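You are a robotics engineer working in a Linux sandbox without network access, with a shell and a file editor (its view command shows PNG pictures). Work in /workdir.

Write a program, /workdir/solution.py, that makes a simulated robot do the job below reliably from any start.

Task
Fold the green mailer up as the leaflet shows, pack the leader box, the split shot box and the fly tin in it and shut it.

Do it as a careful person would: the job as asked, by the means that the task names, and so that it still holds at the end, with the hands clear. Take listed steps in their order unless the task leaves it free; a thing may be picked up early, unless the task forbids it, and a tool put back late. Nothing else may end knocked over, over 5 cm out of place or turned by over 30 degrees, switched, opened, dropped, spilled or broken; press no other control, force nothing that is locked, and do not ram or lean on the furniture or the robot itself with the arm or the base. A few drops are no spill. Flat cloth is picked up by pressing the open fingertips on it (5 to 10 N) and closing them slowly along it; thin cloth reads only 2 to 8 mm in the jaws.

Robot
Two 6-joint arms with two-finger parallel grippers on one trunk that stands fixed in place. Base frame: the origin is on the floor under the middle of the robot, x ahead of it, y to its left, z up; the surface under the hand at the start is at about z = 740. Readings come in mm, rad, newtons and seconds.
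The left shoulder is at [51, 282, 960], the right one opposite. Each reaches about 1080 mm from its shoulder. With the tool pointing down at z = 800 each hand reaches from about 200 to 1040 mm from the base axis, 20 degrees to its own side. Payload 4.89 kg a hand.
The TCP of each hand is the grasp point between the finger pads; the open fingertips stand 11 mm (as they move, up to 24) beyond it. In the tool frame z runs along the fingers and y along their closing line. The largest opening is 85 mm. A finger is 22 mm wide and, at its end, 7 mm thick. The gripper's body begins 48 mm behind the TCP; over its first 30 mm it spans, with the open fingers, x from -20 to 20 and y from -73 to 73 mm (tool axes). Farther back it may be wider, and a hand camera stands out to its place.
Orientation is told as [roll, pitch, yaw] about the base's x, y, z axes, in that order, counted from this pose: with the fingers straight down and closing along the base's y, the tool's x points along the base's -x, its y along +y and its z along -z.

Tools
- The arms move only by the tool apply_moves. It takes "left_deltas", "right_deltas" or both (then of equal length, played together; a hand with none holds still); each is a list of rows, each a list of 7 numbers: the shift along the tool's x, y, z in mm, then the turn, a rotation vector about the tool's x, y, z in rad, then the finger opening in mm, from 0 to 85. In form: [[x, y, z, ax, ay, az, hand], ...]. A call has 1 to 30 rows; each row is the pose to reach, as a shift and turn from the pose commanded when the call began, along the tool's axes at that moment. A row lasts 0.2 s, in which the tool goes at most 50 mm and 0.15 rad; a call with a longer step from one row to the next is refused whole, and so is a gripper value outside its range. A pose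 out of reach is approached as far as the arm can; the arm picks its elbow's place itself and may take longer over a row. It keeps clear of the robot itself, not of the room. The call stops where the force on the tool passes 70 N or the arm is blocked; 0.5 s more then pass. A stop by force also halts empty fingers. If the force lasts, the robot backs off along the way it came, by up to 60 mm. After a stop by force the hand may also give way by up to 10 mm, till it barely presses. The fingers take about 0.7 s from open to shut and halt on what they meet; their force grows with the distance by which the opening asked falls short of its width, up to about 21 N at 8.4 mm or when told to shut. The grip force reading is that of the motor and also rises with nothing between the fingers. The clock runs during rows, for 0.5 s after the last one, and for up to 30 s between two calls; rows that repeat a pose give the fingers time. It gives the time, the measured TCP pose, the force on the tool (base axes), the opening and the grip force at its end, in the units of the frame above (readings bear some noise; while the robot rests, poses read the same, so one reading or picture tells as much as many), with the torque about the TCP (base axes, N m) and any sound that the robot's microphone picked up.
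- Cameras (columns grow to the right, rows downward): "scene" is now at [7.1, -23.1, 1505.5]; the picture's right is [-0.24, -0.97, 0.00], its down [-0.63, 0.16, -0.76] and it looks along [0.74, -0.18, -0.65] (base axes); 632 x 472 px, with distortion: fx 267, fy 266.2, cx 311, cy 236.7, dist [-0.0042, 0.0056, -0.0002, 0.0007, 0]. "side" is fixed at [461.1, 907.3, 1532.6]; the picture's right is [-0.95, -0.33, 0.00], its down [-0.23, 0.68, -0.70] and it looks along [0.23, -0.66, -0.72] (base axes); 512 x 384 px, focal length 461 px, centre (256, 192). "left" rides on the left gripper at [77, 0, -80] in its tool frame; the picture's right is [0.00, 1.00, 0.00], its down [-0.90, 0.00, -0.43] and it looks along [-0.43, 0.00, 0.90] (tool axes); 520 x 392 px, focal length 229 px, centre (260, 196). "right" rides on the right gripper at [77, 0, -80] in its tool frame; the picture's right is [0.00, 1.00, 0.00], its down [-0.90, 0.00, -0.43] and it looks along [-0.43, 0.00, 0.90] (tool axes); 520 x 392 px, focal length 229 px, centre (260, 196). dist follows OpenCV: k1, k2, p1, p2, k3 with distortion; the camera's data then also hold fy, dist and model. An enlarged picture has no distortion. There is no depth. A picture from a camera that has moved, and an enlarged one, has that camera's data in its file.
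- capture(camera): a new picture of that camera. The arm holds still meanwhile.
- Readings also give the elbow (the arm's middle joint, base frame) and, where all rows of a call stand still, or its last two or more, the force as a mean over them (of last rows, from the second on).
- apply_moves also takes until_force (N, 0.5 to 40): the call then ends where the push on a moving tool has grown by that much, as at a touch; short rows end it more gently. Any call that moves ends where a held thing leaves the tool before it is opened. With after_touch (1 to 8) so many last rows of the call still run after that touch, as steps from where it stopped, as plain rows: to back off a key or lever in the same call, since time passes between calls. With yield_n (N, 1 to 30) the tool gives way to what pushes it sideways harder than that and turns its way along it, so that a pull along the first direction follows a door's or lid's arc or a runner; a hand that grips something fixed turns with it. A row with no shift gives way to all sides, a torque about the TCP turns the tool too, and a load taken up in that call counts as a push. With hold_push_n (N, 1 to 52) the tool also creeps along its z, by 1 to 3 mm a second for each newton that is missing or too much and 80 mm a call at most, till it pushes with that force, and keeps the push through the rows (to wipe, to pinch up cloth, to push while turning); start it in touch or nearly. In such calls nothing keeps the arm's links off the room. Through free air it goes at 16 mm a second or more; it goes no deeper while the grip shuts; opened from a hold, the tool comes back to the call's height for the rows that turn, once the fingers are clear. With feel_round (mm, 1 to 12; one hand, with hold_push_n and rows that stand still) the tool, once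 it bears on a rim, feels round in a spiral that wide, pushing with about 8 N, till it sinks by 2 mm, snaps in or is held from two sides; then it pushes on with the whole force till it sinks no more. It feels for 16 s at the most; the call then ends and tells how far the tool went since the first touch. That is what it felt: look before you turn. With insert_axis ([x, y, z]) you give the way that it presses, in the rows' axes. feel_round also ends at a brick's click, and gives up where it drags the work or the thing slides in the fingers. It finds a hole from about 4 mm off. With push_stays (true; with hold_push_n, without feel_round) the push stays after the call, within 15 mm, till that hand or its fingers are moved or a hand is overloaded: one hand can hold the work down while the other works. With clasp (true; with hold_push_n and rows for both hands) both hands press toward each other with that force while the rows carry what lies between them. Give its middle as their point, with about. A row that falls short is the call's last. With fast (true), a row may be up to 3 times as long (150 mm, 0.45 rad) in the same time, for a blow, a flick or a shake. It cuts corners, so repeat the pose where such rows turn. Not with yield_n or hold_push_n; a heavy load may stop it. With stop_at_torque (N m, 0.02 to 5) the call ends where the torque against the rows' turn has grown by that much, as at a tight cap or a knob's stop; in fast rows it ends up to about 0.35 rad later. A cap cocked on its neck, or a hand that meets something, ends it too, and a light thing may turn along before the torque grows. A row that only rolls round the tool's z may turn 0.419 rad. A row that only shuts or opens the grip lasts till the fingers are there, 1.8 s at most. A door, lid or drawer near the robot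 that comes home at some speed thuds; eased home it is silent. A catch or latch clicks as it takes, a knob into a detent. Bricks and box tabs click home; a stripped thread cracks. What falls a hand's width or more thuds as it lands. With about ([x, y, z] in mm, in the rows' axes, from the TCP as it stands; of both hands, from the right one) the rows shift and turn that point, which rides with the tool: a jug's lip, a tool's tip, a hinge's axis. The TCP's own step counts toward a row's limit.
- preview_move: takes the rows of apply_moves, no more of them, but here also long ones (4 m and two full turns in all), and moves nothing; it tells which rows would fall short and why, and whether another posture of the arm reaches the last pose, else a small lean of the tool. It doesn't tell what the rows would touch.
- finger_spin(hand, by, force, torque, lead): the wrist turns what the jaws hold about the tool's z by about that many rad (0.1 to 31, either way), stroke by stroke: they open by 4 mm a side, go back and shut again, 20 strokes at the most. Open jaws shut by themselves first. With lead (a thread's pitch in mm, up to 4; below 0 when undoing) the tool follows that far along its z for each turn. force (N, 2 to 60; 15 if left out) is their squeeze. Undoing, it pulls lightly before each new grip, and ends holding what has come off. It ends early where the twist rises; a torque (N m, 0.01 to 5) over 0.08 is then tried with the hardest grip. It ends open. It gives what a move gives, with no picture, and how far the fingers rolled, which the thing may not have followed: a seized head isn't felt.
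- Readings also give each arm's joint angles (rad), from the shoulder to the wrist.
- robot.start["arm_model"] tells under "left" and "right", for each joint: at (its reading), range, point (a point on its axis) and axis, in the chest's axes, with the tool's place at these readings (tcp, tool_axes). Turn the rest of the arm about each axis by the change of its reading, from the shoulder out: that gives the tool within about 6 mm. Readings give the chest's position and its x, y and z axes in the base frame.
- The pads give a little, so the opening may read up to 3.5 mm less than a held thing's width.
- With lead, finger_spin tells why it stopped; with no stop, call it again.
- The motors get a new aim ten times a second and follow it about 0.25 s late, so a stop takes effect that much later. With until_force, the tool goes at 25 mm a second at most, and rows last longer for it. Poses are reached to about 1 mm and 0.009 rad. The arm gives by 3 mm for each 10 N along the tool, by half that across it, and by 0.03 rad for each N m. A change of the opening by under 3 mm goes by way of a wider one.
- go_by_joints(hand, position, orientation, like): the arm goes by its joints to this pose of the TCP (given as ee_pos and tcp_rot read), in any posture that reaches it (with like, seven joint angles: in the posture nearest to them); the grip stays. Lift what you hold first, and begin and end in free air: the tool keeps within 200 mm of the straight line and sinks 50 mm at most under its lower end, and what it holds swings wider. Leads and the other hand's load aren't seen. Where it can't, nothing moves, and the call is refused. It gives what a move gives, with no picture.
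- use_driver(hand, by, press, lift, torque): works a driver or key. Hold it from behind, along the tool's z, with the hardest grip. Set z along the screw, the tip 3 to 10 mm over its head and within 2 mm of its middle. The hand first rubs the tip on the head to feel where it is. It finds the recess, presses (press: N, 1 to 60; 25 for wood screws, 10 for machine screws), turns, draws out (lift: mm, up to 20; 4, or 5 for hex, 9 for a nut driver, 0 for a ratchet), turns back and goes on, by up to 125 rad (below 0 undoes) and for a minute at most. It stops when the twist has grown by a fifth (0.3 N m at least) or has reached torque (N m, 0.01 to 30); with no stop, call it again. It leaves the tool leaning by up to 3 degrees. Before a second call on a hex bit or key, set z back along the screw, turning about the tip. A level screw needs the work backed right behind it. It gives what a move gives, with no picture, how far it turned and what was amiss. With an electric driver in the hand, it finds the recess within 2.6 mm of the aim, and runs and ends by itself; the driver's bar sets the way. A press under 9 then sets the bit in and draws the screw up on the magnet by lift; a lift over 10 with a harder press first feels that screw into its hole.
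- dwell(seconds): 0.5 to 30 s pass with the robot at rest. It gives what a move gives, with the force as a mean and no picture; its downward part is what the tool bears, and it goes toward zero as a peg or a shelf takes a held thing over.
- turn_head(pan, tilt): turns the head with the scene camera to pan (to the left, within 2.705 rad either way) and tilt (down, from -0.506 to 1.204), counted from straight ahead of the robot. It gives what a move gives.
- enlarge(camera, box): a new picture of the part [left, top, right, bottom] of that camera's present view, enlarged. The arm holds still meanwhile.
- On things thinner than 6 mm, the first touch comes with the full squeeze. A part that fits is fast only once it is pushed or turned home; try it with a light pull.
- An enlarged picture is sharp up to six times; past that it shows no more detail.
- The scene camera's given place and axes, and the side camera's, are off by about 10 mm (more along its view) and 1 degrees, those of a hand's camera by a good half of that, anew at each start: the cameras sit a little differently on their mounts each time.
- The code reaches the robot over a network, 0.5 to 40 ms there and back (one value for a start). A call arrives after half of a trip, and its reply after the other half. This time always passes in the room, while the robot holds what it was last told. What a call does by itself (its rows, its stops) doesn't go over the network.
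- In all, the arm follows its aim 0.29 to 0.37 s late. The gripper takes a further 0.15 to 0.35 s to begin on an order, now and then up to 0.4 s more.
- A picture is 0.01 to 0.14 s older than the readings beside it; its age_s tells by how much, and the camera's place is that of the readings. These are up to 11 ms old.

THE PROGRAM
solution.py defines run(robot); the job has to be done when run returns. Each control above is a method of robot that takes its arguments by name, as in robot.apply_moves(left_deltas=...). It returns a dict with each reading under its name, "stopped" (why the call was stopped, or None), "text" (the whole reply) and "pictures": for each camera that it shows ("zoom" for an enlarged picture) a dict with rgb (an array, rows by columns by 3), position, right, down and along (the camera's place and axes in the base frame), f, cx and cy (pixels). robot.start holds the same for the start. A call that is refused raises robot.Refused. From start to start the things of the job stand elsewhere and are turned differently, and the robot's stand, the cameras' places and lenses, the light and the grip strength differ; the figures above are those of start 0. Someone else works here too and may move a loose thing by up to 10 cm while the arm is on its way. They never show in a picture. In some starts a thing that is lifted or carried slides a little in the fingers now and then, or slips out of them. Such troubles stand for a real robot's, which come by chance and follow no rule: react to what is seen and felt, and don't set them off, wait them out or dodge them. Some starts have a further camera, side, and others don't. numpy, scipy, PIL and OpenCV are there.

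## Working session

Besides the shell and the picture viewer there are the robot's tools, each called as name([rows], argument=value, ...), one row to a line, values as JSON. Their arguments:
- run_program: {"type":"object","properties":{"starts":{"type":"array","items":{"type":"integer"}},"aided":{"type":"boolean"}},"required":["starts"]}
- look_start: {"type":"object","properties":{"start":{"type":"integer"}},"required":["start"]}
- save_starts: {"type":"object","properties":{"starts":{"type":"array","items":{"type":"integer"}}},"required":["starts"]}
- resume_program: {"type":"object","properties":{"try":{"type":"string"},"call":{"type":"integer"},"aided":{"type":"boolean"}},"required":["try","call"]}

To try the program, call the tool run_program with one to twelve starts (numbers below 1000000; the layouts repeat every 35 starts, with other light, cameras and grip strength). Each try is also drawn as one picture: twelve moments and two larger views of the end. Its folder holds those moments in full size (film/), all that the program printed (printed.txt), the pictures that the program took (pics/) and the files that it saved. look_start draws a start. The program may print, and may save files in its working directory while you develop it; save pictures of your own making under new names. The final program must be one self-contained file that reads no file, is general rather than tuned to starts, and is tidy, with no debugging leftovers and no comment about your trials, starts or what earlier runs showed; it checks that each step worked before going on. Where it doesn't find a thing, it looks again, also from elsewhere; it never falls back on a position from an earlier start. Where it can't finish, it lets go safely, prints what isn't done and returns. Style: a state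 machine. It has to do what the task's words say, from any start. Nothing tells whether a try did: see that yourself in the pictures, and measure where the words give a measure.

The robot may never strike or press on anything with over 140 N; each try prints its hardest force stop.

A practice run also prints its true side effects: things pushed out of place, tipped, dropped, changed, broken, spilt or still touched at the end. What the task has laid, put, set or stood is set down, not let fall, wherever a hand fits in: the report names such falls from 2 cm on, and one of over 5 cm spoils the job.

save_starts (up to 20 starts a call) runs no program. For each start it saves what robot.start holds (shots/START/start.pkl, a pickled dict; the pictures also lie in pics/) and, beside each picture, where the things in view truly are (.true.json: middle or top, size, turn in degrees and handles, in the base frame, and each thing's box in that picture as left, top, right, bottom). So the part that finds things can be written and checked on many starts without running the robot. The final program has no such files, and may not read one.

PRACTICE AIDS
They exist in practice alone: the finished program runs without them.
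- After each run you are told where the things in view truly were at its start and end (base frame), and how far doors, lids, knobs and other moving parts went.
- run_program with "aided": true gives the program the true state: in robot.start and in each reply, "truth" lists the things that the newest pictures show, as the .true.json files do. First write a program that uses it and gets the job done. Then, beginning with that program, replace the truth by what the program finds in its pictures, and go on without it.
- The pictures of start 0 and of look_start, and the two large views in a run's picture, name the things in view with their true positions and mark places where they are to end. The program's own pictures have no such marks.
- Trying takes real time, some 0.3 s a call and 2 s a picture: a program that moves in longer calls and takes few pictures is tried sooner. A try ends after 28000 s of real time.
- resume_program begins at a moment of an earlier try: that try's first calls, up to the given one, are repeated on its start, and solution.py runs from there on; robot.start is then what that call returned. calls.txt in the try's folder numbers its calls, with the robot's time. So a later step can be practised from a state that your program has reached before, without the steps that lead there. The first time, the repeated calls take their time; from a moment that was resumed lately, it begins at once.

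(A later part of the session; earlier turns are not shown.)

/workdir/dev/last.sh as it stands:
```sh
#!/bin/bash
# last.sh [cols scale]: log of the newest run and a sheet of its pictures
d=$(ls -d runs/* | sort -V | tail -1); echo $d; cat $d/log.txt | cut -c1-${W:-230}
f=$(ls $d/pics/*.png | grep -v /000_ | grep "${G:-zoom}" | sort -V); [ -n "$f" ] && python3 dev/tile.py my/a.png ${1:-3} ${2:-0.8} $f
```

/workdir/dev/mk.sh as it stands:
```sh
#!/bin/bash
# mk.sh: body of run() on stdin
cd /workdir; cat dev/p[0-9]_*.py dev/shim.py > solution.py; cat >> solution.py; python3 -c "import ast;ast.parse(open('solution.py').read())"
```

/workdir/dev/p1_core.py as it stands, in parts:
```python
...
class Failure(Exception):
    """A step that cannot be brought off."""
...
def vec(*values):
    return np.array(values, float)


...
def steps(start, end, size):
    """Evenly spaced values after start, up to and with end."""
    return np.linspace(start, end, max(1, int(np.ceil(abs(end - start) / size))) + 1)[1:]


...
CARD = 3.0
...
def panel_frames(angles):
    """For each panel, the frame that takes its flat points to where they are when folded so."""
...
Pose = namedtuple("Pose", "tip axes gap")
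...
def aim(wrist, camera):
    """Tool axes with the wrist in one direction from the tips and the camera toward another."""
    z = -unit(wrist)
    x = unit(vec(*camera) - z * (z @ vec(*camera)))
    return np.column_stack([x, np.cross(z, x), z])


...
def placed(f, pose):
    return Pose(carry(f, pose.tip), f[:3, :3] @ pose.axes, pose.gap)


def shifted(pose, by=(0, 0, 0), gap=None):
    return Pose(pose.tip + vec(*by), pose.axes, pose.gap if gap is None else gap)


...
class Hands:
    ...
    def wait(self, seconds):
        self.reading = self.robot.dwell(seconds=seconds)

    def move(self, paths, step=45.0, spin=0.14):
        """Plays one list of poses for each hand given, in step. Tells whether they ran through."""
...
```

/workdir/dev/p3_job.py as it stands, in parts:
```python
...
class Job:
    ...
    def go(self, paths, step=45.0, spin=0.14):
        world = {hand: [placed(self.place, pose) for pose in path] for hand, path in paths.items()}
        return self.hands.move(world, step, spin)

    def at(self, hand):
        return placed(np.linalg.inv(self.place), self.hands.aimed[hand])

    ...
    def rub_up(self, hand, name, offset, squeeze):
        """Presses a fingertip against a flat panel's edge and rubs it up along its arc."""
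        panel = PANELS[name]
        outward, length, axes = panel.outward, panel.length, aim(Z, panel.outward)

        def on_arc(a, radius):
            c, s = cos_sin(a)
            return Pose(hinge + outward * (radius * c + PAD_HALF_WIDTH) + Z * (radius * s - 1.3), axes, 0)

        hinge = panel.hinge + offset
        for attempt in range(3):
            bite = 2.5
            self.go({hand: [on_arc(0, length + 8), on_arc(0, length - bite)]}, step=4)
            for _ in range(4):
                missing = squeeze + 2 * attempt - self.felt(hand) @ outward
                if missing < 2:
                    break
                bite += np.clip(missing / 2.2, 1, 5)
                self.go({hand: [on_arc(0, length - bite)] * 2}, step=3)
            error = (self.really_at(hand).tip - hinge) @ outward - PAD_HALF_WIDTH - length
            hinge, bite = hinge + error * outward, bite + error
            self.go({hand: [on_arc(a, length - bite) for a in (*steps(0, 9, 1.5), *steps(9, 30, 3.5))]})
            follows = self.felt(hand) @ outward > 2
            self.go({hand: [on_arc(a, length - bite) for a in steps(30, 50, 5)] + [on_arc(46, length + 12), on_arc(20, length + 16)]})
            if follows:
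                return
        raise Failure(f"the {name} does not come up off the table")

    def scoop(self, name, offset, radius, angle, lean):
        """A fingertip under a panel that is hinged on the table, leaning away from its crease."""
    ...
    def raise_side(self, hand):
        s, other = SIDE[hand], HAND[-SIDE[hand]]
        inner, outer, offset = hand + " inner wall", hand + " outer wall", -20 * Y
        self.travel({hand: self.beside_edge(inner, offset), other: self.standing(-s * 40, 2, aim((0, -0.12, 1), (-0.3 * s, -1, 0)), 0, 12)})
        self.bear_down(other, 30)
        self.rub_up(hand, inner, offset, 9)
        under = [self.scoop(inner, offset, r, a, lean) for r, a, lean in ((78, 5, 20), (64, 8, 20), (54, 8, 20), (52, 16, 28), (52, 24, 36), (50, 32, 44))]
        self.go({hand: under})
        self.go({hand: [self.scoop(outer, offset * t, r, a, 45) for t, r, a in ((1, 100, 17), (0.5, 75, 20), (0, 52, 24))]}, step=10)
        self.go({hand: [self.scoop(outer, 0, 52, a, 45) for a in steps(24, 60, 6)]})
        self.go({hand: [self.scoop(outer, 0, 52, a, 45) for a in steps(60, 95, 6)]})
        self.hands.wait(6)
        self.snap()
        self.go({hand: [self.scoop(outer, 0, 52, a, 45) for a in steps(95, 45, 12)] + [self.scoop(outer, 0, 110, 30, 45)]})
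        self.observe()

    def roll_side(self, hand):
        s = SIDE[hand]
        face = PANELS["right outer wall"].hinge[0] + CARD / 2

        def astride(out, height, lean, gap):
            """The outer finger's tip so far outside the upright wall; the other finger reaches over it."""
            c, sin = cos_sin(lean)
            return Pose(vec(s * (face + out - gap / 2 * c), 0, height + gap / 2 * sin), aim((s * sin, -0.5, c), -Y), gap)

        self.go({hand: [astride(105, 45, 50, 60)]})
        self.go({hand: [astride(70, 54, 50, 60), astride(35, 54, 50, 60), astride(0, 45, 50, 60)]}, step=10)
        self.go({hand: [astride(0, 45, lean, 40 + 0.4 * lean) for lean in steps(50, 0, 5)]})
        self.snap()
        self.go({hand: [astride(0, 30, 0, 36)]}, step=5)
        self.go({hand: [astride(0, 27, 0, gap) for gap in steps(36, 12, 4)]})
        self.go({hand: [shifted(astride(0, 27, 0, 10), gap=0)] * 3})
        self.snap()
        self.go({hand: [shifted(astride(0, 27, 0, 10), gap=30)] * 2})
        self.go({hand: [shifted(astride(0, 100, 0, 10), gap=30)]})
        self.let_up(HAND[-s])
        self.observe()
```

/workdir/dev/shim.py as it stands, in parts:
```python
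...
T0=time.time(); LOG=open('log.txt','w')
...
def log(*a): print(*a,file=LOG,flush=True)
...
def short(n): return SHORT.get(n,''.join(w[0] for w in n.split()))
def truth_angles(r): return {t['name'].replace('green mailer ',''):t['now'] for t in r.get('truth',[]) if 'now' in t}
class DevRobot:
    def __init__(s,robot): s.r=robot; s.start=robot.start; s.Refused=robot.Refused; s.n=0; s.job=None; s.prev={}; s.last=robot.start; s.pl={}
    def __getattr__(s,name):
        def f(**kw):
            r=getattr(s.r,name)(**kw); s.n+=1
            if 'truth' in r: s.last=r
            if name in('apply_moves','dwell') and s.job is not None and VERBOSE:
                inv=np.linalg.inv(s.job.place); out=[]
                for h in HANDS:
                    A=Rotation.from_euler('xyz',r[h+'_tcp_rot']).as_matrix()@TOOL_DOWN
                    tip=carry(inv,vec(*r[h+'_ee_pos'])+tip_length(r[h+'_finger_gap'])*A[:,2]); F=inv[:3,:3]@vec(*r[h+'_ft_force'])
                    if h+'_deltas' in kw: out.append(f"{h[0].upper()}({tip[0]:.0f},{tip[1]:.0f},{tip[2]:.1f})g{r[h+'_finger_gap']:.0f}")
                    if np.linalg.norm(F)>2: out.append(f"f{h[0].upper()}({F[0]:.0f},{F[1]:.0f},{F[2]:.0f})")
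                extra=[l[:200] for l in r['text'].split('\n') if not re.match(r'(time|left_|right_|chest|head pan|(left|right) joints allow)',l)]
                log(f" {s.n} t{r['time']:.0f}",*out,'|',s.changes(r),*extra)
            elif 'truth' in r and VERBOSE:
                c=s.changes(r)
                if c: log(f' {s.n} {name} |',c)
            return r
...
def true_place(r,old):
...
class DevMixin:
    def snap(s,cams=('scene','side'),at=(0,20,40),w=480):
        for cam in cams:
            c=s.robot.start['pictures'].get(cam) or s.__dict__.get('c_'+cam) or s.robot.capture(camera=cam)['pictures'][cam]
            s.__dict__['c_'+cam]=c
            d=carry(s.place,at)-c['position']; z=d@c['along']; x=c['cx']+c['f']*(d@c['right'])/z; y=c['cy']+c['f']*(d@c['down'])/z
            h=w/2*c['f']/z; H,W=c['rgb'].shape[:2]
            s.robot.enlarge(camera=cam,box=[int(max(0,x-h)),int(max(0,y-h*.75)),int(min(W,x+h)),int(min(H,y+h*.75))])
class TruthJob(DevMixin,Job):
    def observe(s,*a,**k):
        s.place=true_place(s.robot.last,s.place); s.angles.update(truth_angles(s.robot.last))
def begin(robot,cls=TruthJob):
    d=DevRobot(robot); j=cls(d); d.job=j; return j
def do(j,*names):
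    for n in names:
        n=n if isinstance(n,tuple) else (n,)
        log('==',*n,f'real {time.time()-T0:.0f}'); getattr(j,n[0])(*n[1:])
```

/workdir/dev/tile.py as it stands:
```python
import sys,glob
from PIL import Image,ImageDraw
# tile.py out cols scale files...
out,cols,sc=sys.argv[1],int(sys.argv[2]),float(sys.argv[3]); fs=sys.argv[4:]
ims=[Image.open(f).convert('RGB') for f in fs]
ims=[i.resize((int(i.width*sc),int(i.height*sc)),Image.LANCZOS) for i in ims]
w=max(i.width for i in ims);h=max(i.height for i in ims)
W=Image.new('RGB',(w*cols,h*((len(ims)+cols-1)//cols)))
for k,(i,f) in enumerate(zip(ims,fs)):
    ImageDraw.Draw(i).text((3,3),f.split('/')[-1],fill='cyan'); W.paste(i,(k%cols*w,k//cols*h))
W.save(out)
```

run_program(starts=[16], aided=true)

```text
start 16: the program ran to its end; ended at 211 s after 78 calls; force stops 4, the hardest at 79 N; side effects: none; picture: runs/013_start16/film.png
truly, at the start (base frame, mm): green mailer middle [701.0, -79.0, 741.0], turned -95.0 degrees; leader box middle [863.0, -352.0, 748.0], turned 107.0 degrees; green mailer inside top [705.0, -79.0, 743.0], turned -95.0 degrees; split shot box middle [573.0, -371.0, 748.0], turned -164.0 degrees; fly tin middle [615.0, 174.0, 749.0], turned -50.0 degrees; green mailer right inner wall middle [682.0, -277.0, 741.0], turned to -0.0 degrees (shut 90.0, open 0.0); green mailer right wall top middle [685.0, -243.0, 741.0], turned to -0.0 degrees (shut 90.0, open 0.0); green mailer right outer wall middle [688.0, -208.0, 741.0], turned to -0.0 degrees (shut 90.0, open 0.0); green mailer right front ear middle [608.0, -188.0, 741.0], turned to -0.0 degrees (shut 90.0, open 0.0); green mailer left inner wall middle [720.0, 119.0, 741.0], turned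 to -0.0 degrees (shut 90.0, open 0.0); green mailer left front ear middle [631.0, 46.0, 741.0], turned to -0.0 degrees (shut 90.0, open 0.0); green mailer left wall top middle [716.0, 85.0, 741.0], turned to -0.0 degrees (shut 90.0, open 0.0); green mailer left outer wall middle [713.0, 51.0, 741.0], turned to -0.0 degrees (shut 90.0, open 0.0); green mailer right back ear middle [771.0, -203.0, 741.0], turned to 0.0 degrees (shut 90.0, open 0.0); green mailer left back ear middle [793.0, 31.0, 741.0], turned to 0.0 degrees (shut 90.0, open 0.0); green mailer front wall middle [618.0, -71.0, 741.0], turned to 0.0 degrees (shut 90.0, open 0.0)
truly, at the end (base frame, mm): green mailer middle [772.0, -94.0, 741.0], turned -95.0 degrees; leader box middle [863.0, -352.0, 748.0], turned 107.0 degrees; green mailer inside top [776.0, -94.0, 743.0], turned -95.0 degrees; split shot box middle [573.0, -371.0, 748.0], turned -164.0 degrees; fly tin middle [615.0, 174.0, 749.0], turned -50.0 degrees; green mailer back wall middle [828.0, -99.0, 773.0], turned to 80.5 degrees (shut 90.0, open 0.0); green mailer front wall middle [716.0, -88.0, 772.0], turned to 81.3 degrees (shut 90.0, open 0.0); green mailer right lid wing middle [831.0, -210.0, 853.0], turned to -1.3 degrees (shut 90.0, open 0.0); green mailer left back ear middle [840.0, 18.0, 771.0], turned to -1.3 degrees (shut 90.0, open 0.0); green mailer left outer wall middle [784.0, 36.0, 742.0], turned to 0.2 degrees (shut 90.0, open 0.0); green mailer left front ear middle [727.0, 29.0, 771.0], turned to 0.6 degrees (shut 90.0, open 0.0); green mailer right front ear middle [705.0, -205.0, 771.0], turned to 1.3 degrees (shut 90.0, open 0.0); green mailer right inner wall middle [757.0, -250.0, 780.0], turned to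 13.0 degrees (shut 90.0, open 0.0); green mailer lid middle [841.0, -100.0, 853.0], turned to 0.9 degrees (shut 90.0, open 0.0); green mailer right back ear middle [815.0, -216.0, 771.0], turned to 3.8 degrees (shut 90.0, open 0.0); green mailer right outer wall middle [759.0, -223.0, 742.0], turned to 1.0 degrees (shut 90.0, open 0.0)
truly, parts that move: green mailer right inner wall turns from 90 (shut) to 0 (open) degrees: -0 at the start, -0.1 to 22.8 on the way, 13 at the end; green mailer right wall top turns from 90 (shut) to 0 (open) degrees: -0 at the start, -1 to 145.8 on the way, 143.3 at the end; green mailer right outer wall turns from 90 (shut) to 0 (open) degrees: -0 at the start, -0 to 2.8 on the way, 1 at the end; green mailer right front ear turns from 90 (shut) to 0 (open) degrees: -0 at the start, -8.8 to 1.5 on the way, 1.3 at the end; green mailer left inner wall turns from 90 (shut) to 0 (open) degrees: -0 at the start, -0.1 to 0.5 on the way, 0.5 at the end; green mailer left front ear turns from 90 (shut) to 0 (open) degrees: -0 at the start, -8.8 to 0.6 on the way, 0.6 at the end; green mailer left wall top turns from 90 (shut) to 0 (open) degrees: -0 at the start, -0.1 to 0.5 on the way, 0.5 at the end; green mailer left outer wall turns from 90 (shut) to 0 (open) degrees: -0 at the start, -0 to 0.5 on the way, 0.2 at the end
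```

```bash
cd /workdir; dev/last.sh 3 0.7
```

```text
runs/013_start16
== raise_front_wall real 0
 1 t3 L(-24,-133,7.7)g0 R(-10,16,15.8)g70 | M=(701,-79,-95,0)
 2 t5 R(-10,14,6.4)g73 fR(1,-5,32) | 
 3 t7 L(-25,-125,1.2)g0 fL(0,-5,3) fR(0,-4,32) | 
 4 t8 L(-25,-123,1.0)g0 fL(-2,-12,2) fR(1,2,29) | M=(703,-79,-96,0) row=1
 5 t9 L(-25,-123,1.0)g0 fL(-1,-14,2) fR(2,1,30) | 
 6 t12 L(-26,-116,27.7)g0 fL(0,-16,2) fR(0,5,28) | F=25 M=(704,-79,-96,0)
 7 t14 L(-26,-135,29.2)g0 fR(1,4,29) | F=16
 8 t20 L(-24,-20,29.8)g0 fL(-1,-5,6) fR(2,4,29) | F=138 lfe=-6 rfe=-6 row=0
 9 t29 fL(-0,-3,6) fR(1,5,28) | F=139 lfe=-9 rfe=-9
 10 t32 L(-24,-105,71.6)g0 fR(2,4,29) | F=82 lfe=-1 rfe=-1
 11 t33 R(-10,14,10.2)g70 | M=(703,-79,-96,0) stopped in row 3 (right hand): the held thing left the tool; the commanded pose is now the measured one
 12 t34 R(-10,16,16.2)g70 | 
== raise_back_wall real 54
 13 t37 L(-220,-50,130.5)g0 R(162,78,109.3)g0 | 
 14 t40 L(-1,12,17.4)g70 R(160,78,8.9)g0 | 
 15 t42 L(0,14,6.3)g73 fL(-3,-7,26) | 
 16 t44 fL(-5,-5,26) R(153,78,1.5)g0 fR(12,1,1) | M=(703,-78,-96,0)
 17 t47 fL(-5,-4,26) R(146,78,23.8)g0 fR(7,1,3) | M=(704,-78,-95,0) rbe=29
 18 t50 fL(-4,-4,25) R(165,78,22.0)g0 | rbe=18
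 19 t54 fL(-5,-3,26) R(154,77,45.8)g0 | rbe=40
 20 t57 fL(-3,-3,26) R(142,81,49.1)g20 | 
 21 t58 fL(-3,-3,27) R(110,69,20.3)g16 | rbe=41
 22 t60 fL(-2,-3,26) R(110,70,19.6)g3 fR(2,1,1) | rbe=49
 23 t64 fL(-3,-4,26) R(119,52,19.2)g3 fR(8,4,-2) | B=85 M=(705,-78,-95,0) rbe=9
 24 t65 L(1,15,12.6)g69 | B=83 M=(702,-75,-94,2) stopped in row 3 (left hand): the held thing left the tool; the commanded pose is now the measured one
 25 t66 L(-1,16,15.7)g69 | 
 26 t69 L(-240,-44,125.8)g69 | 
 27 t72 R(117,38,18.3)g3 fR(0,1,10) | B=141 M=(703,-74,-97,2) rbe=-10 row=1
 28 t81 fR(1,1,7) | B=142 rbe=-11
 29 t84 R(117,51,20.7)g3 | B=84 M=(704,-75,-95,1) rbe=8 row=0
 30 t85 R(159,54,64.1)g20 | M=(704,-75,-96,0)
== fold_ears right real 130
 31 t89 L(-170,-6,42.8)g61 R(153,75,6.1)g6 fR(-5,-2,9) | lbe=-1 stops so far: 1, the hardest at 70 N stopped in row 16 (right hand): the force on the tool passed its limit at 70 N (the readings are from after the stop); the comman
 32 t92 L(-170,-6,3.6)g62 fL(-0,-6,20) |  stops so far: 1, the hardest at 70 N
 33 t93 fL(-0,-3,7) R(152,78,4.4)g0 fR(2,-3,7) | M=(705,-75,-96,0) stops so far: 2, the hardest at 78 N stopped in row 3 (right hand): the force on the tool passed its limit at 78 N (the readings are from after the stop); the comm
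 34 t103 fL(-1,-1,6) fR(0,-1,5) |  stops so far: 2, the hardest at 78 N
 35 t106 fL(-1,-1,6) R(118,80,24.7)g0 | M=(720,-52,-89,0) rbe=13 rlw=-2 stops so far: 2, the hardest at 78 N
 36 t108 fL(-1,-2,8) R(117,-77,19.1)g0 |  stops so far: 2, the hardest at 78 N
 37 t113 fL(0,0,7) R(73,-23,24.6)g0 | M=(736,-49,-83,0) rfe=2 stops so far: 2, the hardest at 78 N
 38 t122 fL(1,0,7) |  stops so far: 2, the hardest at 78 N
 39 t125 fL(-1,1,8) R(115,-36,24.1)g0 | M=(737,-49,-83,0) stops so far: 2, the hardest at 78 N
 40 t125 L(-172,-4,9.2)g60 |  stops so far: 2, the hardest at 78 N
== fold_ears left real 179
 41 t129 L(-153,79,6.1)g14 fL(-1,-1,4) R(170,-4,27.1)g60 | rlw=-1 stops so far: 3, the hardest at 79 N stopped in row 13 (left hand): the force on the tool passed its limit at 79 N (the readings are from after the stop); the comma
 42 t131 fL(2,2,5) R(170,-3,3.4)g62 fR(-0,-9,24) |  stops so far: 3, the hardest at 79 N
 43 t132 L(-151,81,4.8)g0 fL(-1,-5,7) fR(-1,-3,7) | M=(738,-49,-83,0) stops so far: 4, the hardest at 79 N stopped in row 3 (left hand): the force on the tool passed its limit at 70 N (the readings are from after the stop); the co
 44 t141 fL(-1,-4,7) fR(0,-2,8) |  stops so far: 4, the hardest at 79 N
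 45 t144 L(-118,79,23.3)g0 fR(-0,-1,7) | M=(769,-95,-96,0) rfe=1 stops so far: 4, the hardest at 79 N
 46 t146 L(-118,-78,19.7)g0 fR(0,-1,8) | B=82 F=81 stops so far: 4, the hardest at 79 N
 47 t151 L(-74,-23,24.3)g0 fR(0,-1,7) | lfe=1 stops so far: 4, the hardest at 79 N
 48 t161 fR(0,-2,7) |  stops so far: 4, the hardest at 79 N
 49 t163 L(-115,-35,23.3)g0 fR(-0,-1,8) |  stops so far: 4, the hardest at 79 N
 50 t164 R(170,-1,10.0)g60 | rbe=12 stops so far: 4, the hardest at 79 N
== snap real 239
== raise_side right real 241
 53 t168 L(-38,2,9.1)g0 R(249,-19,5.4)g0 | lid=1 llw=18 stops so far: 4, the hardest at 79 N
 54 t170 L(-38,3,3.5)g0 fL(0,-8,28) | M=(770,-95,-96,0) stops so far: 4, the hardest at 79 N
 55 t171 fL(2,-8,27) R(240,-19,0.0)g0 fR(10,-2,4) |  stops so far: 4, the hardest at 79 N
 56 t174 fL(-1,-7,28) R(233,-19,28.4)g0 fR(10,-0,4) | M=(770,-94,-96,0) riw=14 rwt=13 stops so far: 4, the hardest at 79 N
 57 t176 fL(-2,-6,28) R(249,-20,24.3)g0 | riw=10 rwt=-1 stops so far: 4, the hardest at 79 N
 58 t178 fL(-2,-5,27) R(219,-19,16.1)g0 | riw=20 row=3 rwt=6 stops so far: 4, the hardest at 79 N
 59 t181 fL(-1,-5,27) R(154,-0,12.3)g0 fR(4,-1,2) | B=81 M=(771,-93,-95,0) rbe=7 riw=19 row=0 rwt=116 stops so far: 4, the hardest at 79 N
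 60 t182 fL(-2,-5,27) R(133,-0,35.4)g0 | riw=21 row=2 rwt=113 stops so far: 4, the hardest at 79 N
 61 t184 fL(-2,-4,28) R(102,1,42.6)g0 | rbe=5 riw=23 rwt=127 stops so far: 4, the hardest at 79 N
 62 t191 fL(-1,-4,27) | rwt=128 stops so far: 4, the hardest at 79 N
 64 enlarge | M=(772,-93,-95,0)
 65 t193 fL(-2,-3,28) R(203,1,44.2)g0 | riw=13 row=0 rwt=75 stops so far: 4, the hardest at 79 N
== roll_side right real 305
 66 t196 fL(-0,-3,27) R(184,1,67.2)g61 |  stops so far: 4, the hardest at 79 N
 67 t199 fL(-1,-3,27) R(80,0,66.3)g61 | riw=22 row=3 rwt=132 stops so far: 4, the hardest at 79 N
 68 t202 fL(-1,-4,28) R(80,1,44.1)g40 fR(0,-0,2) | rbe=4 riw=21 row=0 rwt=129 stops so far: 4, the hardest at 79 N
 71 t204 fL(-2,-4,29) R(81,0,27.8)g37 | riw=23 rwt=142 stops so far: 4, the hardest at 79 N
 72 t205 fL(-2,-3,27) R(93,1,25.3)g12 | riw=21 rwt=145 stops so far: 4, the hardest at 79 N
 73 t207 fL(-1,-3,28) R(95,1,25.3)g0 | riw=22 rwt=146 stops so far: 4, the hardest at 79 N
 76 t208 fL(-0,-3,27) R(95,1,24.8)g30 | riw=21 rwt=143 stops so far: 4, the hardest at 79 N
 77 t209 fL(-1,-2,27) R(94,-1,98.0)g30 | riw=13 row=1 stops so far: 4, the hardest at 79 N
 78 t211 L(-37,5,11.2)g0 | B=80 M=(772,-94,-95,0) stops so far: 4, the hardest at 79 N
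```

```bash
cd /workdir
python3 - <<'E'
s=open('dev/shim.py').read()
s=s.replace("if 'truth' in r: s.last=r","if 'truth' in r: s.last=r; s.ang.update(truth_angles(r)); s.pl=true_place(r,s.pl)")
s=s.replace("s.last=robot.start; s.pl={}","s.last=robot.start; s.pl=true_place(robot.start,np.eye(4)); s.ang=truth_angles(robot.start)")
s=s.replace("s.place=true_place(s.robot.last,s.place); s.angles.update(truth_angles(s.robot.last))","s.place=s.robot.pl; s.angles.update(s.robot.ang)")
s=s.replace("chest|head pan|","chest|head pan|stops so far|")
s=s.replace("extra=[l[:200] for l","extra=[l.replace('; the commanded pose is now the measured one','').replace('the held thing left the tool','HELD')[:160] for l")
s=s.replace("""        log('==',*n,f'real {time.time()-T0:.0f}'); getattr(j,n[0])(*n[1:])""","""        log('==',*n,f'real {time.time()-T0:.0f}')
        try: getattr(j,n[0])(*n[1:])
        except Failure as e: log('FAIL',e); j.snap(); break
    log({short(k):round(v) for k,v in sorted(j.robot.ang.items())})""")
open('dev/shim.py','w').write(s)
s=open('dev/p3_job.py').read()
s=s.replace("        return self.hands.move(world, step, spin)","""        if not self.hands.move(world, step, spin):
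            raise Failure("a hand was held up on its way")""")
s=s.replace("""            self.go({hand: [on_arc(a, length - bite) for a in steps(30, 50, 5)] + [on_arc(46, length + 12), on_arc(20, length + 16)]})
""","""            self.go({hand: [on_arc(a, length - np.interp(a, [30, 70], [bite, 2])) for a in steps(30, 70, 5)]})
            self.go({hand: [on_arc(62, length + 12), on_arc(40, length + 16), on_arc(20, length + 16)]})
""")
a=s.index("        under = [self.scoop(inner"); b=s.index("        self.hands.wait(6)")
s=s[:a]+'''        self.go({hand: [self.scoop(inner, offset, r, a, 20) for r, a in ((78, 5), (64, 8), (52, 8))]})
        self.go({hand: [self.scoop(outer, offset, np.interp(a, [10, 55], [118, 100]), a, np.interp(a, [8, 25], [20, 45])) for a in steps(5, 55, 4)]})
        self.go({hand: [self.scoop(outer, offset * t, r, a, 50) for t, r, a in ((0.7, 85, 60), (0.3, 68, 65), (0, 52, 70))]}, step=10)
        self.go({hand: [self.scoop(outer, 0, 52, a, 50) for a in steps(70, 95, 6)]})
'''+s[b:]
open('dev/p3_job.py','w').write(s)
E
sed -n 28,33p runs/013_start16/calls.txt | cut -c1-100
dev/mk.sh <<'E'
def run(robot):
    j=begin(robot); j.robot.ang.update({'back wall':84,'front wall':82}); j.observe()
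    do(j,('fold_ears','right'),('fold_ears','left'),'snap',('raise_side','right'),('roll_side','right'))
E
```

```text
28 81.1 s dwell
29 83.6 s apply_moves
30 85.4 s apply_moves
31 89.2 s apply_moves
32 92.4 s apply_moves
33 93.4 s apply_moves
```

resume_program(try="013_start16", call=30, aided=true)

```text
start 16: the program ran to its end; ended at 222 s after 53 calls; force stops 0; side effects: none; picture: runs/014_start16/film.png
truly, at the start (base frame, mm): green mailer middle [701.0, -79.0, 741.0], turned -95.0 degrees; leader box middle [863.0, -352.0, 748.0], turned 107.0 degrees; green mailer inside top [705.0, -79.0, 743.0], turned -95.0 degrees; split shot box middle [573.0, -371.0, 748.0], turned -164.0 degrees; fly tin middle [615.0, 174.0, 749.0], turned -50.0 degrees; green mailer right inner wall middle [682.0, -277.0, 741.0], turned to -0.0 degrees (shut 90.0, open 0.0); green mailer right wall top middle [685.0, -243.0, 741.0], turned to -0.0 degrees (shut 90.0, open 0.0); green mailer right outer wall middle [688.0, -208.0, 741.0], turned to -0.0 degrees (shut 90.0, open 0.0); green mailer right front ear middle [608.0, -188.0, 741.0], turned to -0.0 degrees (shut 90.0, open 0.0); green mailer left inner wall middle [720.0, 119.0, 741.0], turned to -0.0 degrees (shut 90.0, open 0.0); green mailer left front ear middle [631.0, 46.0, 741.0], turned to -0.0 degrees (shut 90.0, open 0.0); green mailer left wall top middle [716.0, 85.0, 741.0], turned to -0.0 degrees (shut 90.0, open 0.0); green mailer left outer wall middle [713.0, 51.0, 741.0], turned to -0.0 degrees (shut 90.0, open 0.0); green mailer right back ear middle [771.0, -203.0, 741.0], turned to 0.0 degrees (shut 90.0, open 0.0); green mailer left back ear middle [793.0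, 31.0, 741.0], turned to 0.0 degrees (shut 90.0, open 0.0); green mailer front wall middle [618.0, -71.0, 741.0], turned to 0.0 degrees (shut 90.0, open 0.0)
truly, at the end (base frame, mm): green mailer middle [707.0, -75.0, 741.0], turned -96.0 degrees; leader box middle [863.0, -352.0, 748.0], turned 107.0 degrees; green mailer inside top [711.0, -76.0, 743.0], turned -96.0 degrees; split shot box middle [573.0, -371.0, 748.0], turned -164.0 degrees; fly tin middle [615.0, 174.0, 749.0], turned -50.0 degrees; green mailer left front ear middle [680.0, 24.0, 776.0], turned to 86.6 degrees (shut 90.0, open 0.0); green mailer front wall middle [649.0, -70.0, 772.0], turned to 76.1 degrees (shut 90.0, open 0.0); green mailer left back ear middle [754.0, 18.0, 776.0], turned to 84.3 degrees (shut 90.0, open 0.0); green mailer back wall middle [766.0, -81.0, 772.0], turned to 75.7 degrees (shut 90.0, open 0.0); green mailer right front ear middle [661.0, -167.0, 776.0], turned to 87.0 degrees (shut 90.0, open 0.0); green mailer right lid wing middle [776.0, -193.0, 851.0], turned to -0.0 degrees (shut 90.0, open 0.0); green mailer left outer wall middle [720.0, 54.0, 742.0], turned to 0.0 degrees (shut 90.0, open 0.0); green mailer right back ear middle [735.0, -177.0, 776.0], turned to 79.9 degrees (shut 90.0, open 0.0); green mailer right inner wall middle [691.0, -239.0, 783.0], turned to 84.2 degrees (shut 90.0, open 0.0); green mailer lid middle [786.0, -83.0, 851.0], turned to -0.0 degrees (shut 90.0, open 0.0); green mailer right outer wall middle [695.0, -204.0, 746.0], turned to 8.9 degrees (shut 90.0, open 0.0)
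truly, parts that move: green mailer right inner wall turns from 90 (shut) to 0 (open) degrees: -0 at the start, -0.1 to 142.3 on the way, 84.2 at the end; green mailer right wall top turns from 90 (shut) to 0 (open) degrees: -0 at the start, -0.1 to 13.1 on the way, 1.4 at the end; green mailer right outer wall turns from 90 (shut) to 0 (open) degrees: -0 at the start, -0.1 to 26.8 on the way, 8.9 at the end; green mailer right front ear turns from 90 (shut) to 0 (open) degrees: -0 at the start, -8.8 to 146.5 on the way, 87 at the end; green mailer left inner wall turns from 90 (shut) to 0 (open) degrees: -0 at the start, -0.1 to 0.3 on the way, -0.1 at the end; green mailer left front ear turns from 90 (shut) to 0 (open) degrees: -0 at the start, -8.8 to 146.3 on the way, 86.6 at the end; green mailer left wall top turns from 90 (shut) to 0 (open) degrees: -0 at the start, -0 to 0.5 on the way, 0.1 at the end; green mailer left outer wall turns from 90 (shut) to 0 (open) degrees: -0 at the start, -0 to 0.5 on the way, 0 at the end
```

```bash
cd /workdir; dev/last.sh 3 0.7
```

```text
runs/014_start16
== fold_ears right real 117
 1 t89 L(-169,-7,15.3)g61 R(165,80,45.5)g0 | M=(704,-75,-96,0) lbe=-1 lfe=-1 rbe=8
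 2 t91 L(-170,-4,3.6)g63 fL(-1,-7,22) | 
 3 t96 fL(-1,-5,20) R(76,22,21.5)g0 | B=78 rbe=136 rfe=-1
 4 t106 fL(-1,-5,19) | 
 5 t108 fL(-2,-5,20) R(118,32,26.8)g0 | rbe=80
 6 t110 fL(-1,-3,20) R(122,-80,22.6)g0 | F=82
 7 t115 fL(-0,-3,20) R(74,-25,25.8)g0 | B=77 F=79 M=(705,-75,-95,0) rfe=146
 8 t124 fL(-0,-4,20) | 
 9 t126 fL(-0,-2,20) R(116,-39,25.3)g0 | F=77 rfe=87
 10 t128 L(-171,-5,10.5)g60 |  stopped in row 2 (left hand): HELD
 11 t128 L(-171,-5,12.4)g60 | 
== fold_ears left real 169
 12 t132 L(-166,89,40.7)g0 R(170,-7,10.8)g60 | 
 13 t134 R(170,-5,3.4)g62 fR(-0,-8,23) | 
 14 t140 L(-74,27,25.2)g0 fR(0,-8,22) | B=78 lbe=143
 15 t149 fR(0,-7,22) | B=77 lbe=142
 16 t151 L(-117,39,30.5)g0 fR(0,-6,22) | lbe=84
 17 t153 L(-119,-81,19.7)g0 fR(-0,-7,23) | 
 18 t158 L(-74,-25,27.4)g0 fR(-0,-6,22) | B=76 F=79 M=(707,-76,-96,0) lfe=146
 19 t168 fR(-1,-4,22) | F=78
 20 t170 L(-116,-38,26.6)g0 fR(1,-5,22) | F=76 lfe=87
 21 t171 R(170,-5,11.2)g60 |  stopped in row 2 (right hand): HELD
 22 t172 R(170,-5,13.7)g60 | 
== snap real 222
== raise_side right real 225
 27 t177 L(-36,2,13.3)g0 R(247,-20,7.4)g0 | 
 28 t179 L(-38,2,3.8)g0 fL(-2,-7,25) | 
 29 t180 fL(-2,-4,24) R(240,-20,1.1)g0 fR(11,-2,2) | 
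 30 t183 fL(-2,-5,24) R(233,-20,30.1)g0 fR(9,-1,3) | M=(707,-75,-96,0) riw=14 rwt=13
 31 t185 fL(-1,-3,25) R(200,-20,58.8)g0 fR(5,-1,8) | riw=64 rwt=6
 32 t188 fL(-1,-3,24) R(249,-19,24.3)g0 | riw=28 rwt=0
 33 t189 fL(-1,-4,24) R(228,-19,4.0)g0 | 
 34 t192 fL(-0,-4,25) R(165,-20,75.7)g0 | riw=58 row=27 rwt=11
 35 t194 fL(-0,-3,25) R(124,1,42.0)g0 | riw=135 row=10 rwt=9
 36 t196 fL(0,-2,24) R(102,1,45.2)g0 | riw=142 row=11 rwt=8
 37 t202 fL(-1,-4,25) | 
 40 t204 fL(-2,-4,25) R(200,-1,47.4)g0 | riw=84 row=6 rwt=1
== roll_side right real 271
 41 t208 fL(0,-3,25) R(186,0,69.4)g61 | 
 42 t211 fL(-1,-3,24) R(79,1,69.1)g61 | riw=142 row=11 rwt=7
 43 t213 fL(-1,-4,26) R(78,0,45.9)g41 | riw=84 row=9 rwt=1
 46 t215 fL(-1,-3,24) R(82,-0,30.9)g36 | 
 47 t217 fL(-1,-3,25) R(93,1,26.7)g12 | 
 48 t218 fL(-1,-3,25) R(95,0,26.9)g3 fR(-1,-3,-0) | rfe=90
 51 t220 fL(-0,-3,25) R(95,1,27.9)g30 | rfe=87
 52 t221 fL(-0,-3,24) R(95,-1,102.2)g30 | 
 53 t222 L(-38,2,14.4)g0 | 
{'B': 76, 'F': 76, 'lbe': 84, 'lfe': 87, 'liw': 0, 'llw': 0, 'low': 0, 'lwt': 0, 'lid': 0, 'rbe': 80, 'rfe': 87, 'riw': 84, 'rlw': 0, 'row': 9, 'rwt': 1}
```

```bash
cd /workdir; python3 - <<'E'
s=open('dev/p3_job.py').read()
a=s.index("        self.go({hand: [self.scoop(outer, offset, np.interp"); b=s.index("    def roll_side")
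s=s[:a]+'''
        def under(a, radius=116):
            return self.scoop(outer, offset, radius, a, np.interp(a, [8, 25], [20, 45]))

        self.go({hand: [under(a, np.interp(a, [5, 20], [121, 116])) for a in steps(5, 45, 4)]})
        self.go({hand: [under(a) for a in steps(45, 80, 5)]})
        self.go({hand: [under(a) for a in steps(80, 110, 5)]})
        self.hands.wait(6)
        self.snap()
        self.go({hand: [under(a) for a in steps(110, 45, 12)]})
        self.observe()

'''+s[b:]
open('dev/p3_job.py','w').write(s)
E
grep -c . runs/014_start16/calls.txt; sed -n 50,58p runs/014_start16/calls.txt
dev/mk.sh <<'E'
def run(robot):
    j=begin(robot); j.observe()
    do(j,('raise_side','right'),('roll_side','right'),'snap')
E
```

```text
83
50 170.0 s apply_moves
51 171.2 s apply_moves
52 172.1 s apply_moves
53 172.1 s capture
54 172.2 s enlarge
55 172.2 s capture
56 172.2 s enlarge
57 177.1 s apply_moves
58 178.6 s apply_moves
```

resume_program(try="014_start16", call=52, aided=true)

```text
start 16: the program ran to its end; ended at 221 s after 31 calls; force stops 0; side effects: none; picture: runs/015_start16/film.png
truly, at the start (base frame, mm): green mailer middle [701.0, -79.0, 741.0], turned -95.0 degrees; leader box middle [863.0, -352.0, 748.0], turned 107.0 degrees; green mailer inside top [705.0, -79.0, 743.0], turned -95.0 degrees; split shot box middle [573.0, -371.0, 748.0], turned -164.0 degrees; fly tin middle [615.0, 174.0, 749.0], turned -50.0 degrees; green mailer right inner wall middle [682.0, -277.0, 741.0], turned to -0.0 degrees (shut 90.0, open 0.0); green mailer right wall top middle [685.0, -243.0, 741.0], turned to -0.0 degrees (shut 90.0, open 0.0); green mailer right outer wall middle [688.0, -208.0, 741.0], turned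 to -0.0 degrees (shut 90.0, open 0.0); green mailer right front ear middle [608.0, -188.0, 741.0], turned to -0.0 degrees (shut 90.0, open 0.0); green mailer left inner wall middle [720.0, 119.0, 741.0], turned to -0.0 degrees (shut 90.0, open 0.0); green mailer left front ear middle [631.0, 46.0, 741.0], turned to -0.0 degrees (shut 90.0, open 0.0); green mailer left wall top middle [716.0, 85.0, 741.0], turned to -0.0 degrees (shut 90.0, open 0.0); green mailer left outer wall middle [713.0, 51.0, 741.0], turned to -0.0 degrees (shut 90.0, open 0.0); green mailer right back ear middle [771.0, -203.0, 741.0], turned to 0.0 degrees (shut 90.0, open 0.0); green mailer left back ear middle [793.0, 31.0, 741.0], turned to 0.0 degrees (shut 90.0, open 0.0); green mailer front wall middle [618.0, -71.0, 741.0], turned to 0.0 degrees (shut 90.0, open 0.0)
truly, at the end (base frame, mm): green mailer middle [707.0, -76.0, 741.0], turned -96.0 degrees; leader box middle [863.0, -352.0, 748.0], turned 107.0 degrees; green mailer inside top [711.0, -76.0, 743.0], turned -96.0 degrees; split shot box middle [573.0, -371.0, 748.0], turned -164.0 degrees; fly tin middle [615.0, 174.0, 749.0], turned -50.0 degrees; green mailer left front ear middle [680.0, 24.0, 776.0], turned to 86.6 degrees (shut 90.0, open 0.0); green mailer left back ear middle [754.0, 18.0, 776.0], turned to 84.3 degrees (shut 90.0, open 0.0); green mailer front wall middle [648.0, -70.0, 772.0], turned to 75.9 degrees (shut 90.0, open 0.0); green mailer back wall middle [766.0, -81.0, 772.0], turned to 75.6 degrees (shut 90.0, open 0.0); green mailer right front ear middle [661.0, -168.0, 776.0], turned to 87.0 degrees (shut 90.0, open 0.0); green mailer right lid wing middle [776.0, -193.0, 851.0], turned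 to -0.0 degrees (shut 90.0, open 0.0); green mailer left outer wall middle [720.0, 54.0, 742.0], turned to 0.1 degrees (shut 90.0, open 0.0); green mailer right back ear middle [735.0, -178.0, 776.0], turned to 80.1 degrees (shut 90.0, open 0.0); green mailer lid middle [787.0, -83.0, 851.0], turned to -0.0 degrees (shut 90.0, open 0.0); green mailer right outer wall middle [695.0, -205.0, 742.0], turned to 0.3 degrees (shut 90.0, open 0.0); green mailer left lid wing middle [797.0, 26.0, 851.0], turned to 0.0 degrees (shut 90.0, open 0.0)
truly, parts that move: green mailer right inner wall turns from 90 (shut) to 0 (open) degrees: -0 at the start, -0.1 to 63.8 on the way, 28.5 at the end; green mailer right wall top turns from 90 (shut) to 0 (open) degrees: -0 at the start, -0.3 to 13.1 on the way, -0.3 at the end; green mailer right outer wall turns from 90 (shut) to 0 (open) degrees: -0 at the start, -0.1 to 0.3 on the way, 0.3 at the end; green mailer right front ear turns from 90 (shut) to 0 (open) degrees: -0 at the start, -0.8 to 146.5 on the way, 87 at the end; green mailer left inner wall turns from 90 (shut) to 0 (open) degrees: -0 at the start, -0.1 to 0.3 on the way, -0.1 at the end; green mailer left front ear turns from 90 (shut) to 0 (open) degrees: -0 at the start, -0.8 to 146.3 on the way, 86.6 at the end; green mailer left wall top turns from 90 (shut) to 0 (open) degrees: -0 at the start, -0 to 0.5 on the way, 0.1 at the end; green mailer left outer wall turns from 90 (shut) to 0 (open) degrees: -0 at the start, -0 to 0.5 on the way, 0.1 at the end
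```

```bash
cd /workdir; dev/last.sh 4 0.6
```

```text
runs/015_start16
== raise_side right real 142
 1 t177 L(-36,3,14.1)g0 R(247,-20,7.2)g0 | B=76 F=76 M=(707,-76,-96,0) lbe=84 lfe=87
 2 t178 L(-38,3,3.8)g0 fL(-1,-5,26) | 
 3 t180 fL(-2,-5,25) R(240,-20,0.6)g0 fR(9,-2,2) | 
 4 t183 fL(-1,-7,24) R(233,-20,29.7)g0 fR(9,0,3) | M=(707,-75,-96,0) riw=14 rwt=13
 5 t185 fL(-1,-5,24) R(200,-20,58.7)g0 fR(4,-2,7) | rbe=80 rfe=87 riw=64 rwt=6
 6 t187 fL(-1,-4,25) R(250,-20,24.2)g0 | riw=28 rwt=0
 7 t189 fL(-0,-4,24) R(229,-20,3.6)g0 fR(1,-0,2) | 
 8 t192 fL(0,-3,23) R(189,-21,73.9)g0 | 
 9 t194 fL(-0,-3,24) R(126,-20,107.8)g0 | 
 10 t196 fL(-0,-3,24) R(67,-20,102.7)g0 | 
 11 t202 fL(-0,-3,24) | M=(707,-76,-96,0)
 16 t204 fL(-1,-2,26) R(189,-21,72.7)g0 | 
== roll_side right real 206
 17 t207 fL(-1,-2,25) R(185,-0,68.1)g61 | 
 18 t210 fL(0,-3,24) R(79,1,68.6)g61 | 
 19 t213 fL(0,-2,24) R(80,0,44.8)g39 | 
 22 t215 fL(-0,-3,25) R(81,-0,30.7)g35 | 
 23 t216 fL(-1,-2,25) R(93,0,27.0)g13 | 
 24 t218 fL(0,-2,25) R(94,1,26.8)g3 | rbe=83 rfe=91
 27 t219 fL(-0,-3,24) R(94,0,27.9)g30 | rbe=80 rfe=87
 28 t220 fL(1,-3,24) R(95,-1,101.4)g30 | 
 29 t221 L(-40,3,14.3)g0 | 
== snap real 241
{'B': 76, 'F': 76, 'lbe': 84, 'lfe': 87, 'liw': 0, 'llw': 0, 'low': 0, 'lwt': 0, 'lid': 0, 'rbe': 80, 'rfe': 87, 'riw': 28, 'rlw': 0, 'row': 0, 'rwt': 0}
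```

View /workdir/my/a.png

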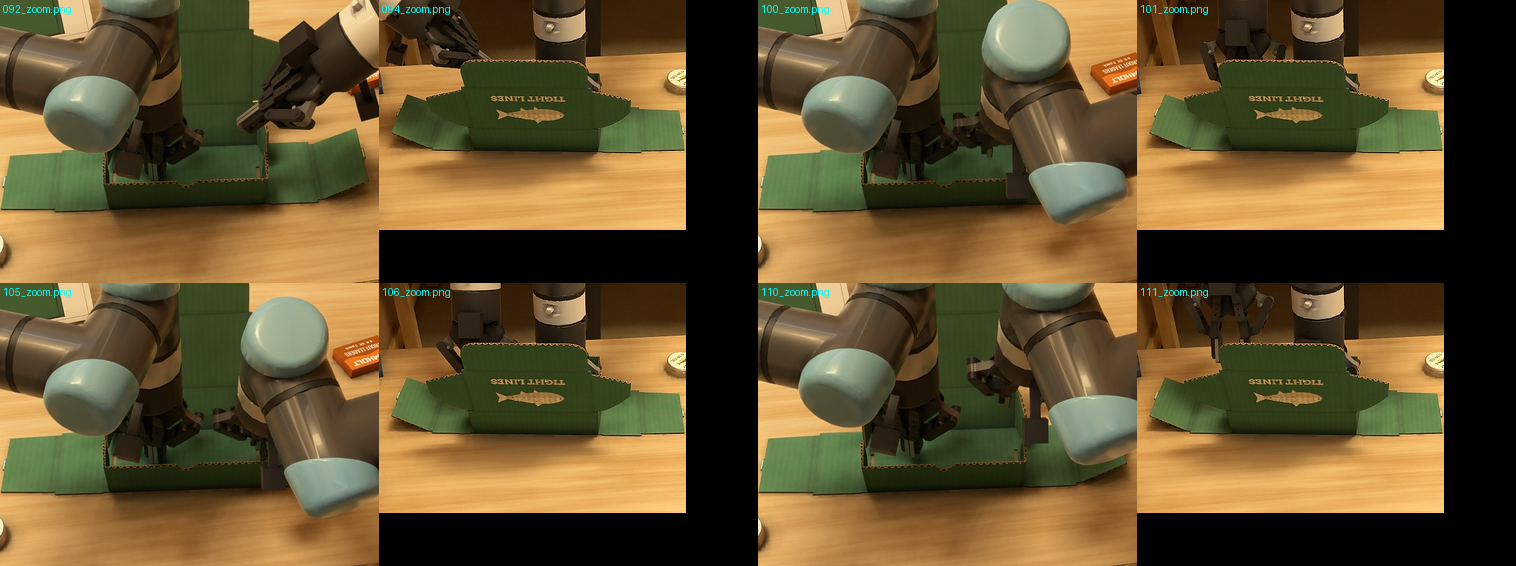

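```bash
cd /workdir; python3 - <<'E'
s=open('dev/p3_job.py').read()
a=s.index("        self.go({hand: [self.scoop(inner, offset, r, a, 20)"); b=s.index("    def roll_side")
s=s[:a]+'''
        def on_inner(wall, bend, gap=0, back=0.0):
            grip = Pose(vec(s * (206 + back), 0, CARD / 2), aim((s, -0.3, 0), -Y), gap)
            return placed(panel_frames({outer: wall, inner: bend})[inner], grip)

        def raised(wall, gap=0, back=0.0):
            return on_inner(wall, np.interp(wall, [0, 90], [45, 18]), gap, back)

        mouth = shifted(raised(0, 30), (s * 7, 0, -8))
        self.go({hand: [shifted(self.at(hand), 25 * Z), shifted(mouth, (s * 45, 0, 28))]})
        self.go({hand: [mouth]}, step=12)
        self.go({hand: [raised(0, 20), raised(0, 8), raised(0), raised(0)]})
        self.go({hand: [raised(a) for a in steps(0, 50, 6)]})
        self.go({hand: [raised(a) for a in steps(50, 94, 6)]})
        self.hands.wait(6)
        self.snap(("scene",))
        self.go({hand: [on_inner(a, 22) for a in steps(94, 52, 10)]})
        self.go({hand: [on_inner(52, 22, 30)] * 2 + [on_inner(52, 22, 30, 40)]})
        self.observe()

'''+s[b:]
s=s.replace("self.go({hand: [astride(105, 45, 50, 60)]})","self.go({hand: [astride(125, 130, 40, 60), astride(115, 45, 50, 60)]})").replace("self.snap()","self.snap(('scene',))")
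open('dev/p3_job.py','w').write(s)
E
dev/mk.sh <<'E'
def run(robot):
    j=begin(robot); j.observe()
    do(j,('raise_side','right'),('roll_side','right'),('snap',('scene',),(60,0,30),250))
E
```

```text
(no output)
```

resume_program(try="014_start16", call=52, aided=true)

```text
start 16: the program ran to its end; ended at 200 s after 15 calls; force stops 0; side effects: order box is still touched; order box right inner is still touched; picture: runs/016_start16/film.png
truly, at the start (base frame, mm): green mailer middle [701.0, -79.0, 741.0], turned -95.0 degrees; leader box middle [863.0, -352.0, 748.0], turned 107.0 degrees; green mailer inside top [705.0, -79.0, 743.0], turned -95.0 degrees; split shot box middle [573.0, -371.0, 748.0], turned -164.0 degrees; fly tin middle [615.0, 174.0, 749.0], turned -50.0 degrees; green mailer right inner wall middle [682.0, -277.0, 741.0], turned to -0.0 degrees (shut 90.0, open 0.0); green mailer right wall top middle [685.0, -243.0, 741.0], turned to -0.0 degrees (shut 90.0, open 0.0); green mailer right outer wall middle [688.0, -208.0, 741.0], turned to -0.0 degrees (shut 90.0, open 0.0); green mailer right front ear middle [608.0, -188.0, 741.0], turned to -0.0 degrees (shut 90.0, open 0.0); green mailer left inner wall middle [720.0, 119.0, 741.0], turned to -0.0 degrees (shut 90.0, open 0.0); green mailer left front ear middle [631.0, 46.0, 741.0], turned to -0.0 degrees (shut 90.0, open 0.0); green mailer left wall top middle [716.0, 85.0, 741.0], turned to -0.0 degrees (shut 90.0, open 0.0); green mailer left outer wall middle [713.0, 51.0, 741.0], turned to -0.0 degrees (shut 90.0, open 0.0); green mailer right back ear middle [771.0, -203.0, 741.0], turned to 0.0 degrees (shut 90.0, open 0.0); green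 mailer left back ear middle [793.0, 31.0, 741.0], turned to 0.0 degrees (shut 90.0, open 0.0); green mailer front wall middle [618.0, -71.0, 741.0], turned to 0.0 degrees (shut 90.0, open 0.0)
truly, at the end (base frame, mm): green mailer middle [707.0, -76.0, 743.0], turned -95.0 degrees; leader box middle [863.0, -352.0, 748.0], turned 107.0 degrees; green mailer inside top [711.0, -77.0, 745.0], turned -95.0 degrees; split shot box middle [573.0, -371.0, 748.0], turned -164.0 degrees; fly tin middle [615.0, 174.0, 749.0], turned -50.0 degrees; green mailer right inner wall middle [699.0, -167.0, 844.0], turned to 18.2 degrees (shut 90.0, open 0.0); green mailer right wall top middle [698.0, -176.0, 812.0], turned to -0.6 degrees (shut 90.0, open 0.0); green mailer left front ear middle [680.0, 24.0, 776.0], turned to 86.6 degrees (shut 90.0, open 0.0); green mailer front wall middle [649.0, -70.0, 773.0], turned to 76.0 degrees (shut 90.0, open 0.0); green mailer back wall middle [767.0, -81.0, 774.0], turned to 75.6 degrees (shut 90.0, open 0.0); green mailer left back ear middle [754.0, 18.0, 776.0], turned to 84.3 degrees (shut 90.0, open 0.0); green mailer right lid wing middle [776.0, -191.0, 854.0], turned to -0.0 degrees (shut 90.0, open 0.0); green mailer right outer wall middle [698.0, -175.0, 777.0], turned to 87.7 degrees (shut 90.0, open 0.0); green mailer left outer wall middle [720.0, 53.0, 742.0], turned to 1.3 degrees (shut 90.0, open 0.0); green mailer right front ear middle [662.0, -167.0, 780.0], turned to 88.7 degrees (shut 90.0, open 0.0); green mailer right back ear middle [735.0, -174.0, 780.0], turned to 88.7 degrees (shut 90.0, open 0.0)
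truly, parts that move: green mailer right inner wall turns from 90 (shut) to 0 (open) degrees: -0 at the start, -0.1 to 63.9 on the way, 18.2 at the end; green mailer right wall top turns from 90 (shut) to 0 (open) degrees: -0 at the start, -0.6 to 12.8 on the way, -0.6 at the end; green mailer right outer wall turns from 90 (shut) to 0 (open) degrees: -0 at the start, -0.1 to 87.7 on the way, 87.7 at the end; green mailer right front ear turns from 90 (shut) to 0 (open) degrees: -0 at the start, -0 to 88.7 on the way, 88.7 at the end; green mailer left inner wall turns from 90 (shut) to 0 (open) degrees: -0 at the start, -0.1 to -0 on the way, -0.1 at the end; green mailer left front ear turns from 90 (shut) to 0 (open) degrees: -0 at the start, -0 to 86.6 on the way, 86.6 at the end; green mailer left wall top turns from 90 (shut) to 0 (open) degrees: -0 at the start, -0 to 0.1 on the way, 0.1 at the end; green mailer left outer wall turns from 90 (shut) to 0 (open) degrees: -0 at the start, -0 to 1.3 on the way, 1.3 at the end
```

```bash
cd /workdir; dev/last.sh 2 0.8
```

```text
runs/016_start16
== raise_side right real 0
 1 t177 L(-36,3,13.8)g0 R(247,-20,7.2)g0 | B=76 F=76 M=(707,-76,-96,0) lbe=84 lfe=87
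 2 t178 L(-38,3,3.8)g0 fL(0,-2,24) | 
 3 t180 fL(-0,-3,24) R(240,-21,0.7)g0 fR(9,-2,2) | 
 4 t183 fL(-1,-3,25) R(234,-21,29.2)g0 fR(10,-0,3) | riw=14 rwt=13
 5 t185 fL(-0,-4,24) R(200,-20,58.7)g0 fR(4,-2,8) | M=(707,-75,-96,0) rbe=80 rfe=87 riw=64 rwt=6
 6 t186 fL(-0,-4,26) R(250,-20,24.8)g0 | riw=29 rwt=0
 7 t191 fL(0,-4,26) R(247,-0,47.4)g30 | 
 8 t193 fL(-1,-3,25) R(201,-0,20.5)g30 | 
 9 t195 fL(-0,-3,24) R(193,-0,27.5)g3 fR(-5,-0,-0) | M=(707,-76,-96,0) riw=40 row=1 rwt=3
 10 t197 fL(0,-3,25) R(148,-0,90.9)g3 fR(-2,1,-5) | riw=26 row=52 rwt=2
 11 t200 fL(-0,-2,26) R(90,1,108.3)g3 fR(1,1,-7) | M=(707,-76,-95,1) low=1 rbe=89 rfe=89 riw=18 row=88 rwt=-1 right hand out of reach, approached as far as the arm can: row 8 (row 8: the arm would meet the other arm; short by 13.0
FAIL a hand was held up on its way
{'B': 76, 'F': 76, 'lbe': 84, 'lfe': 87, 'liw': 0, 'llw': 0, 'low': 1, 'lwt': 0, 'lid': 0, 'rbe': 89, 'rfe': 89, 'riw': 18, 'rlw': 0, 'row': 88, 'rwt': -1}
```

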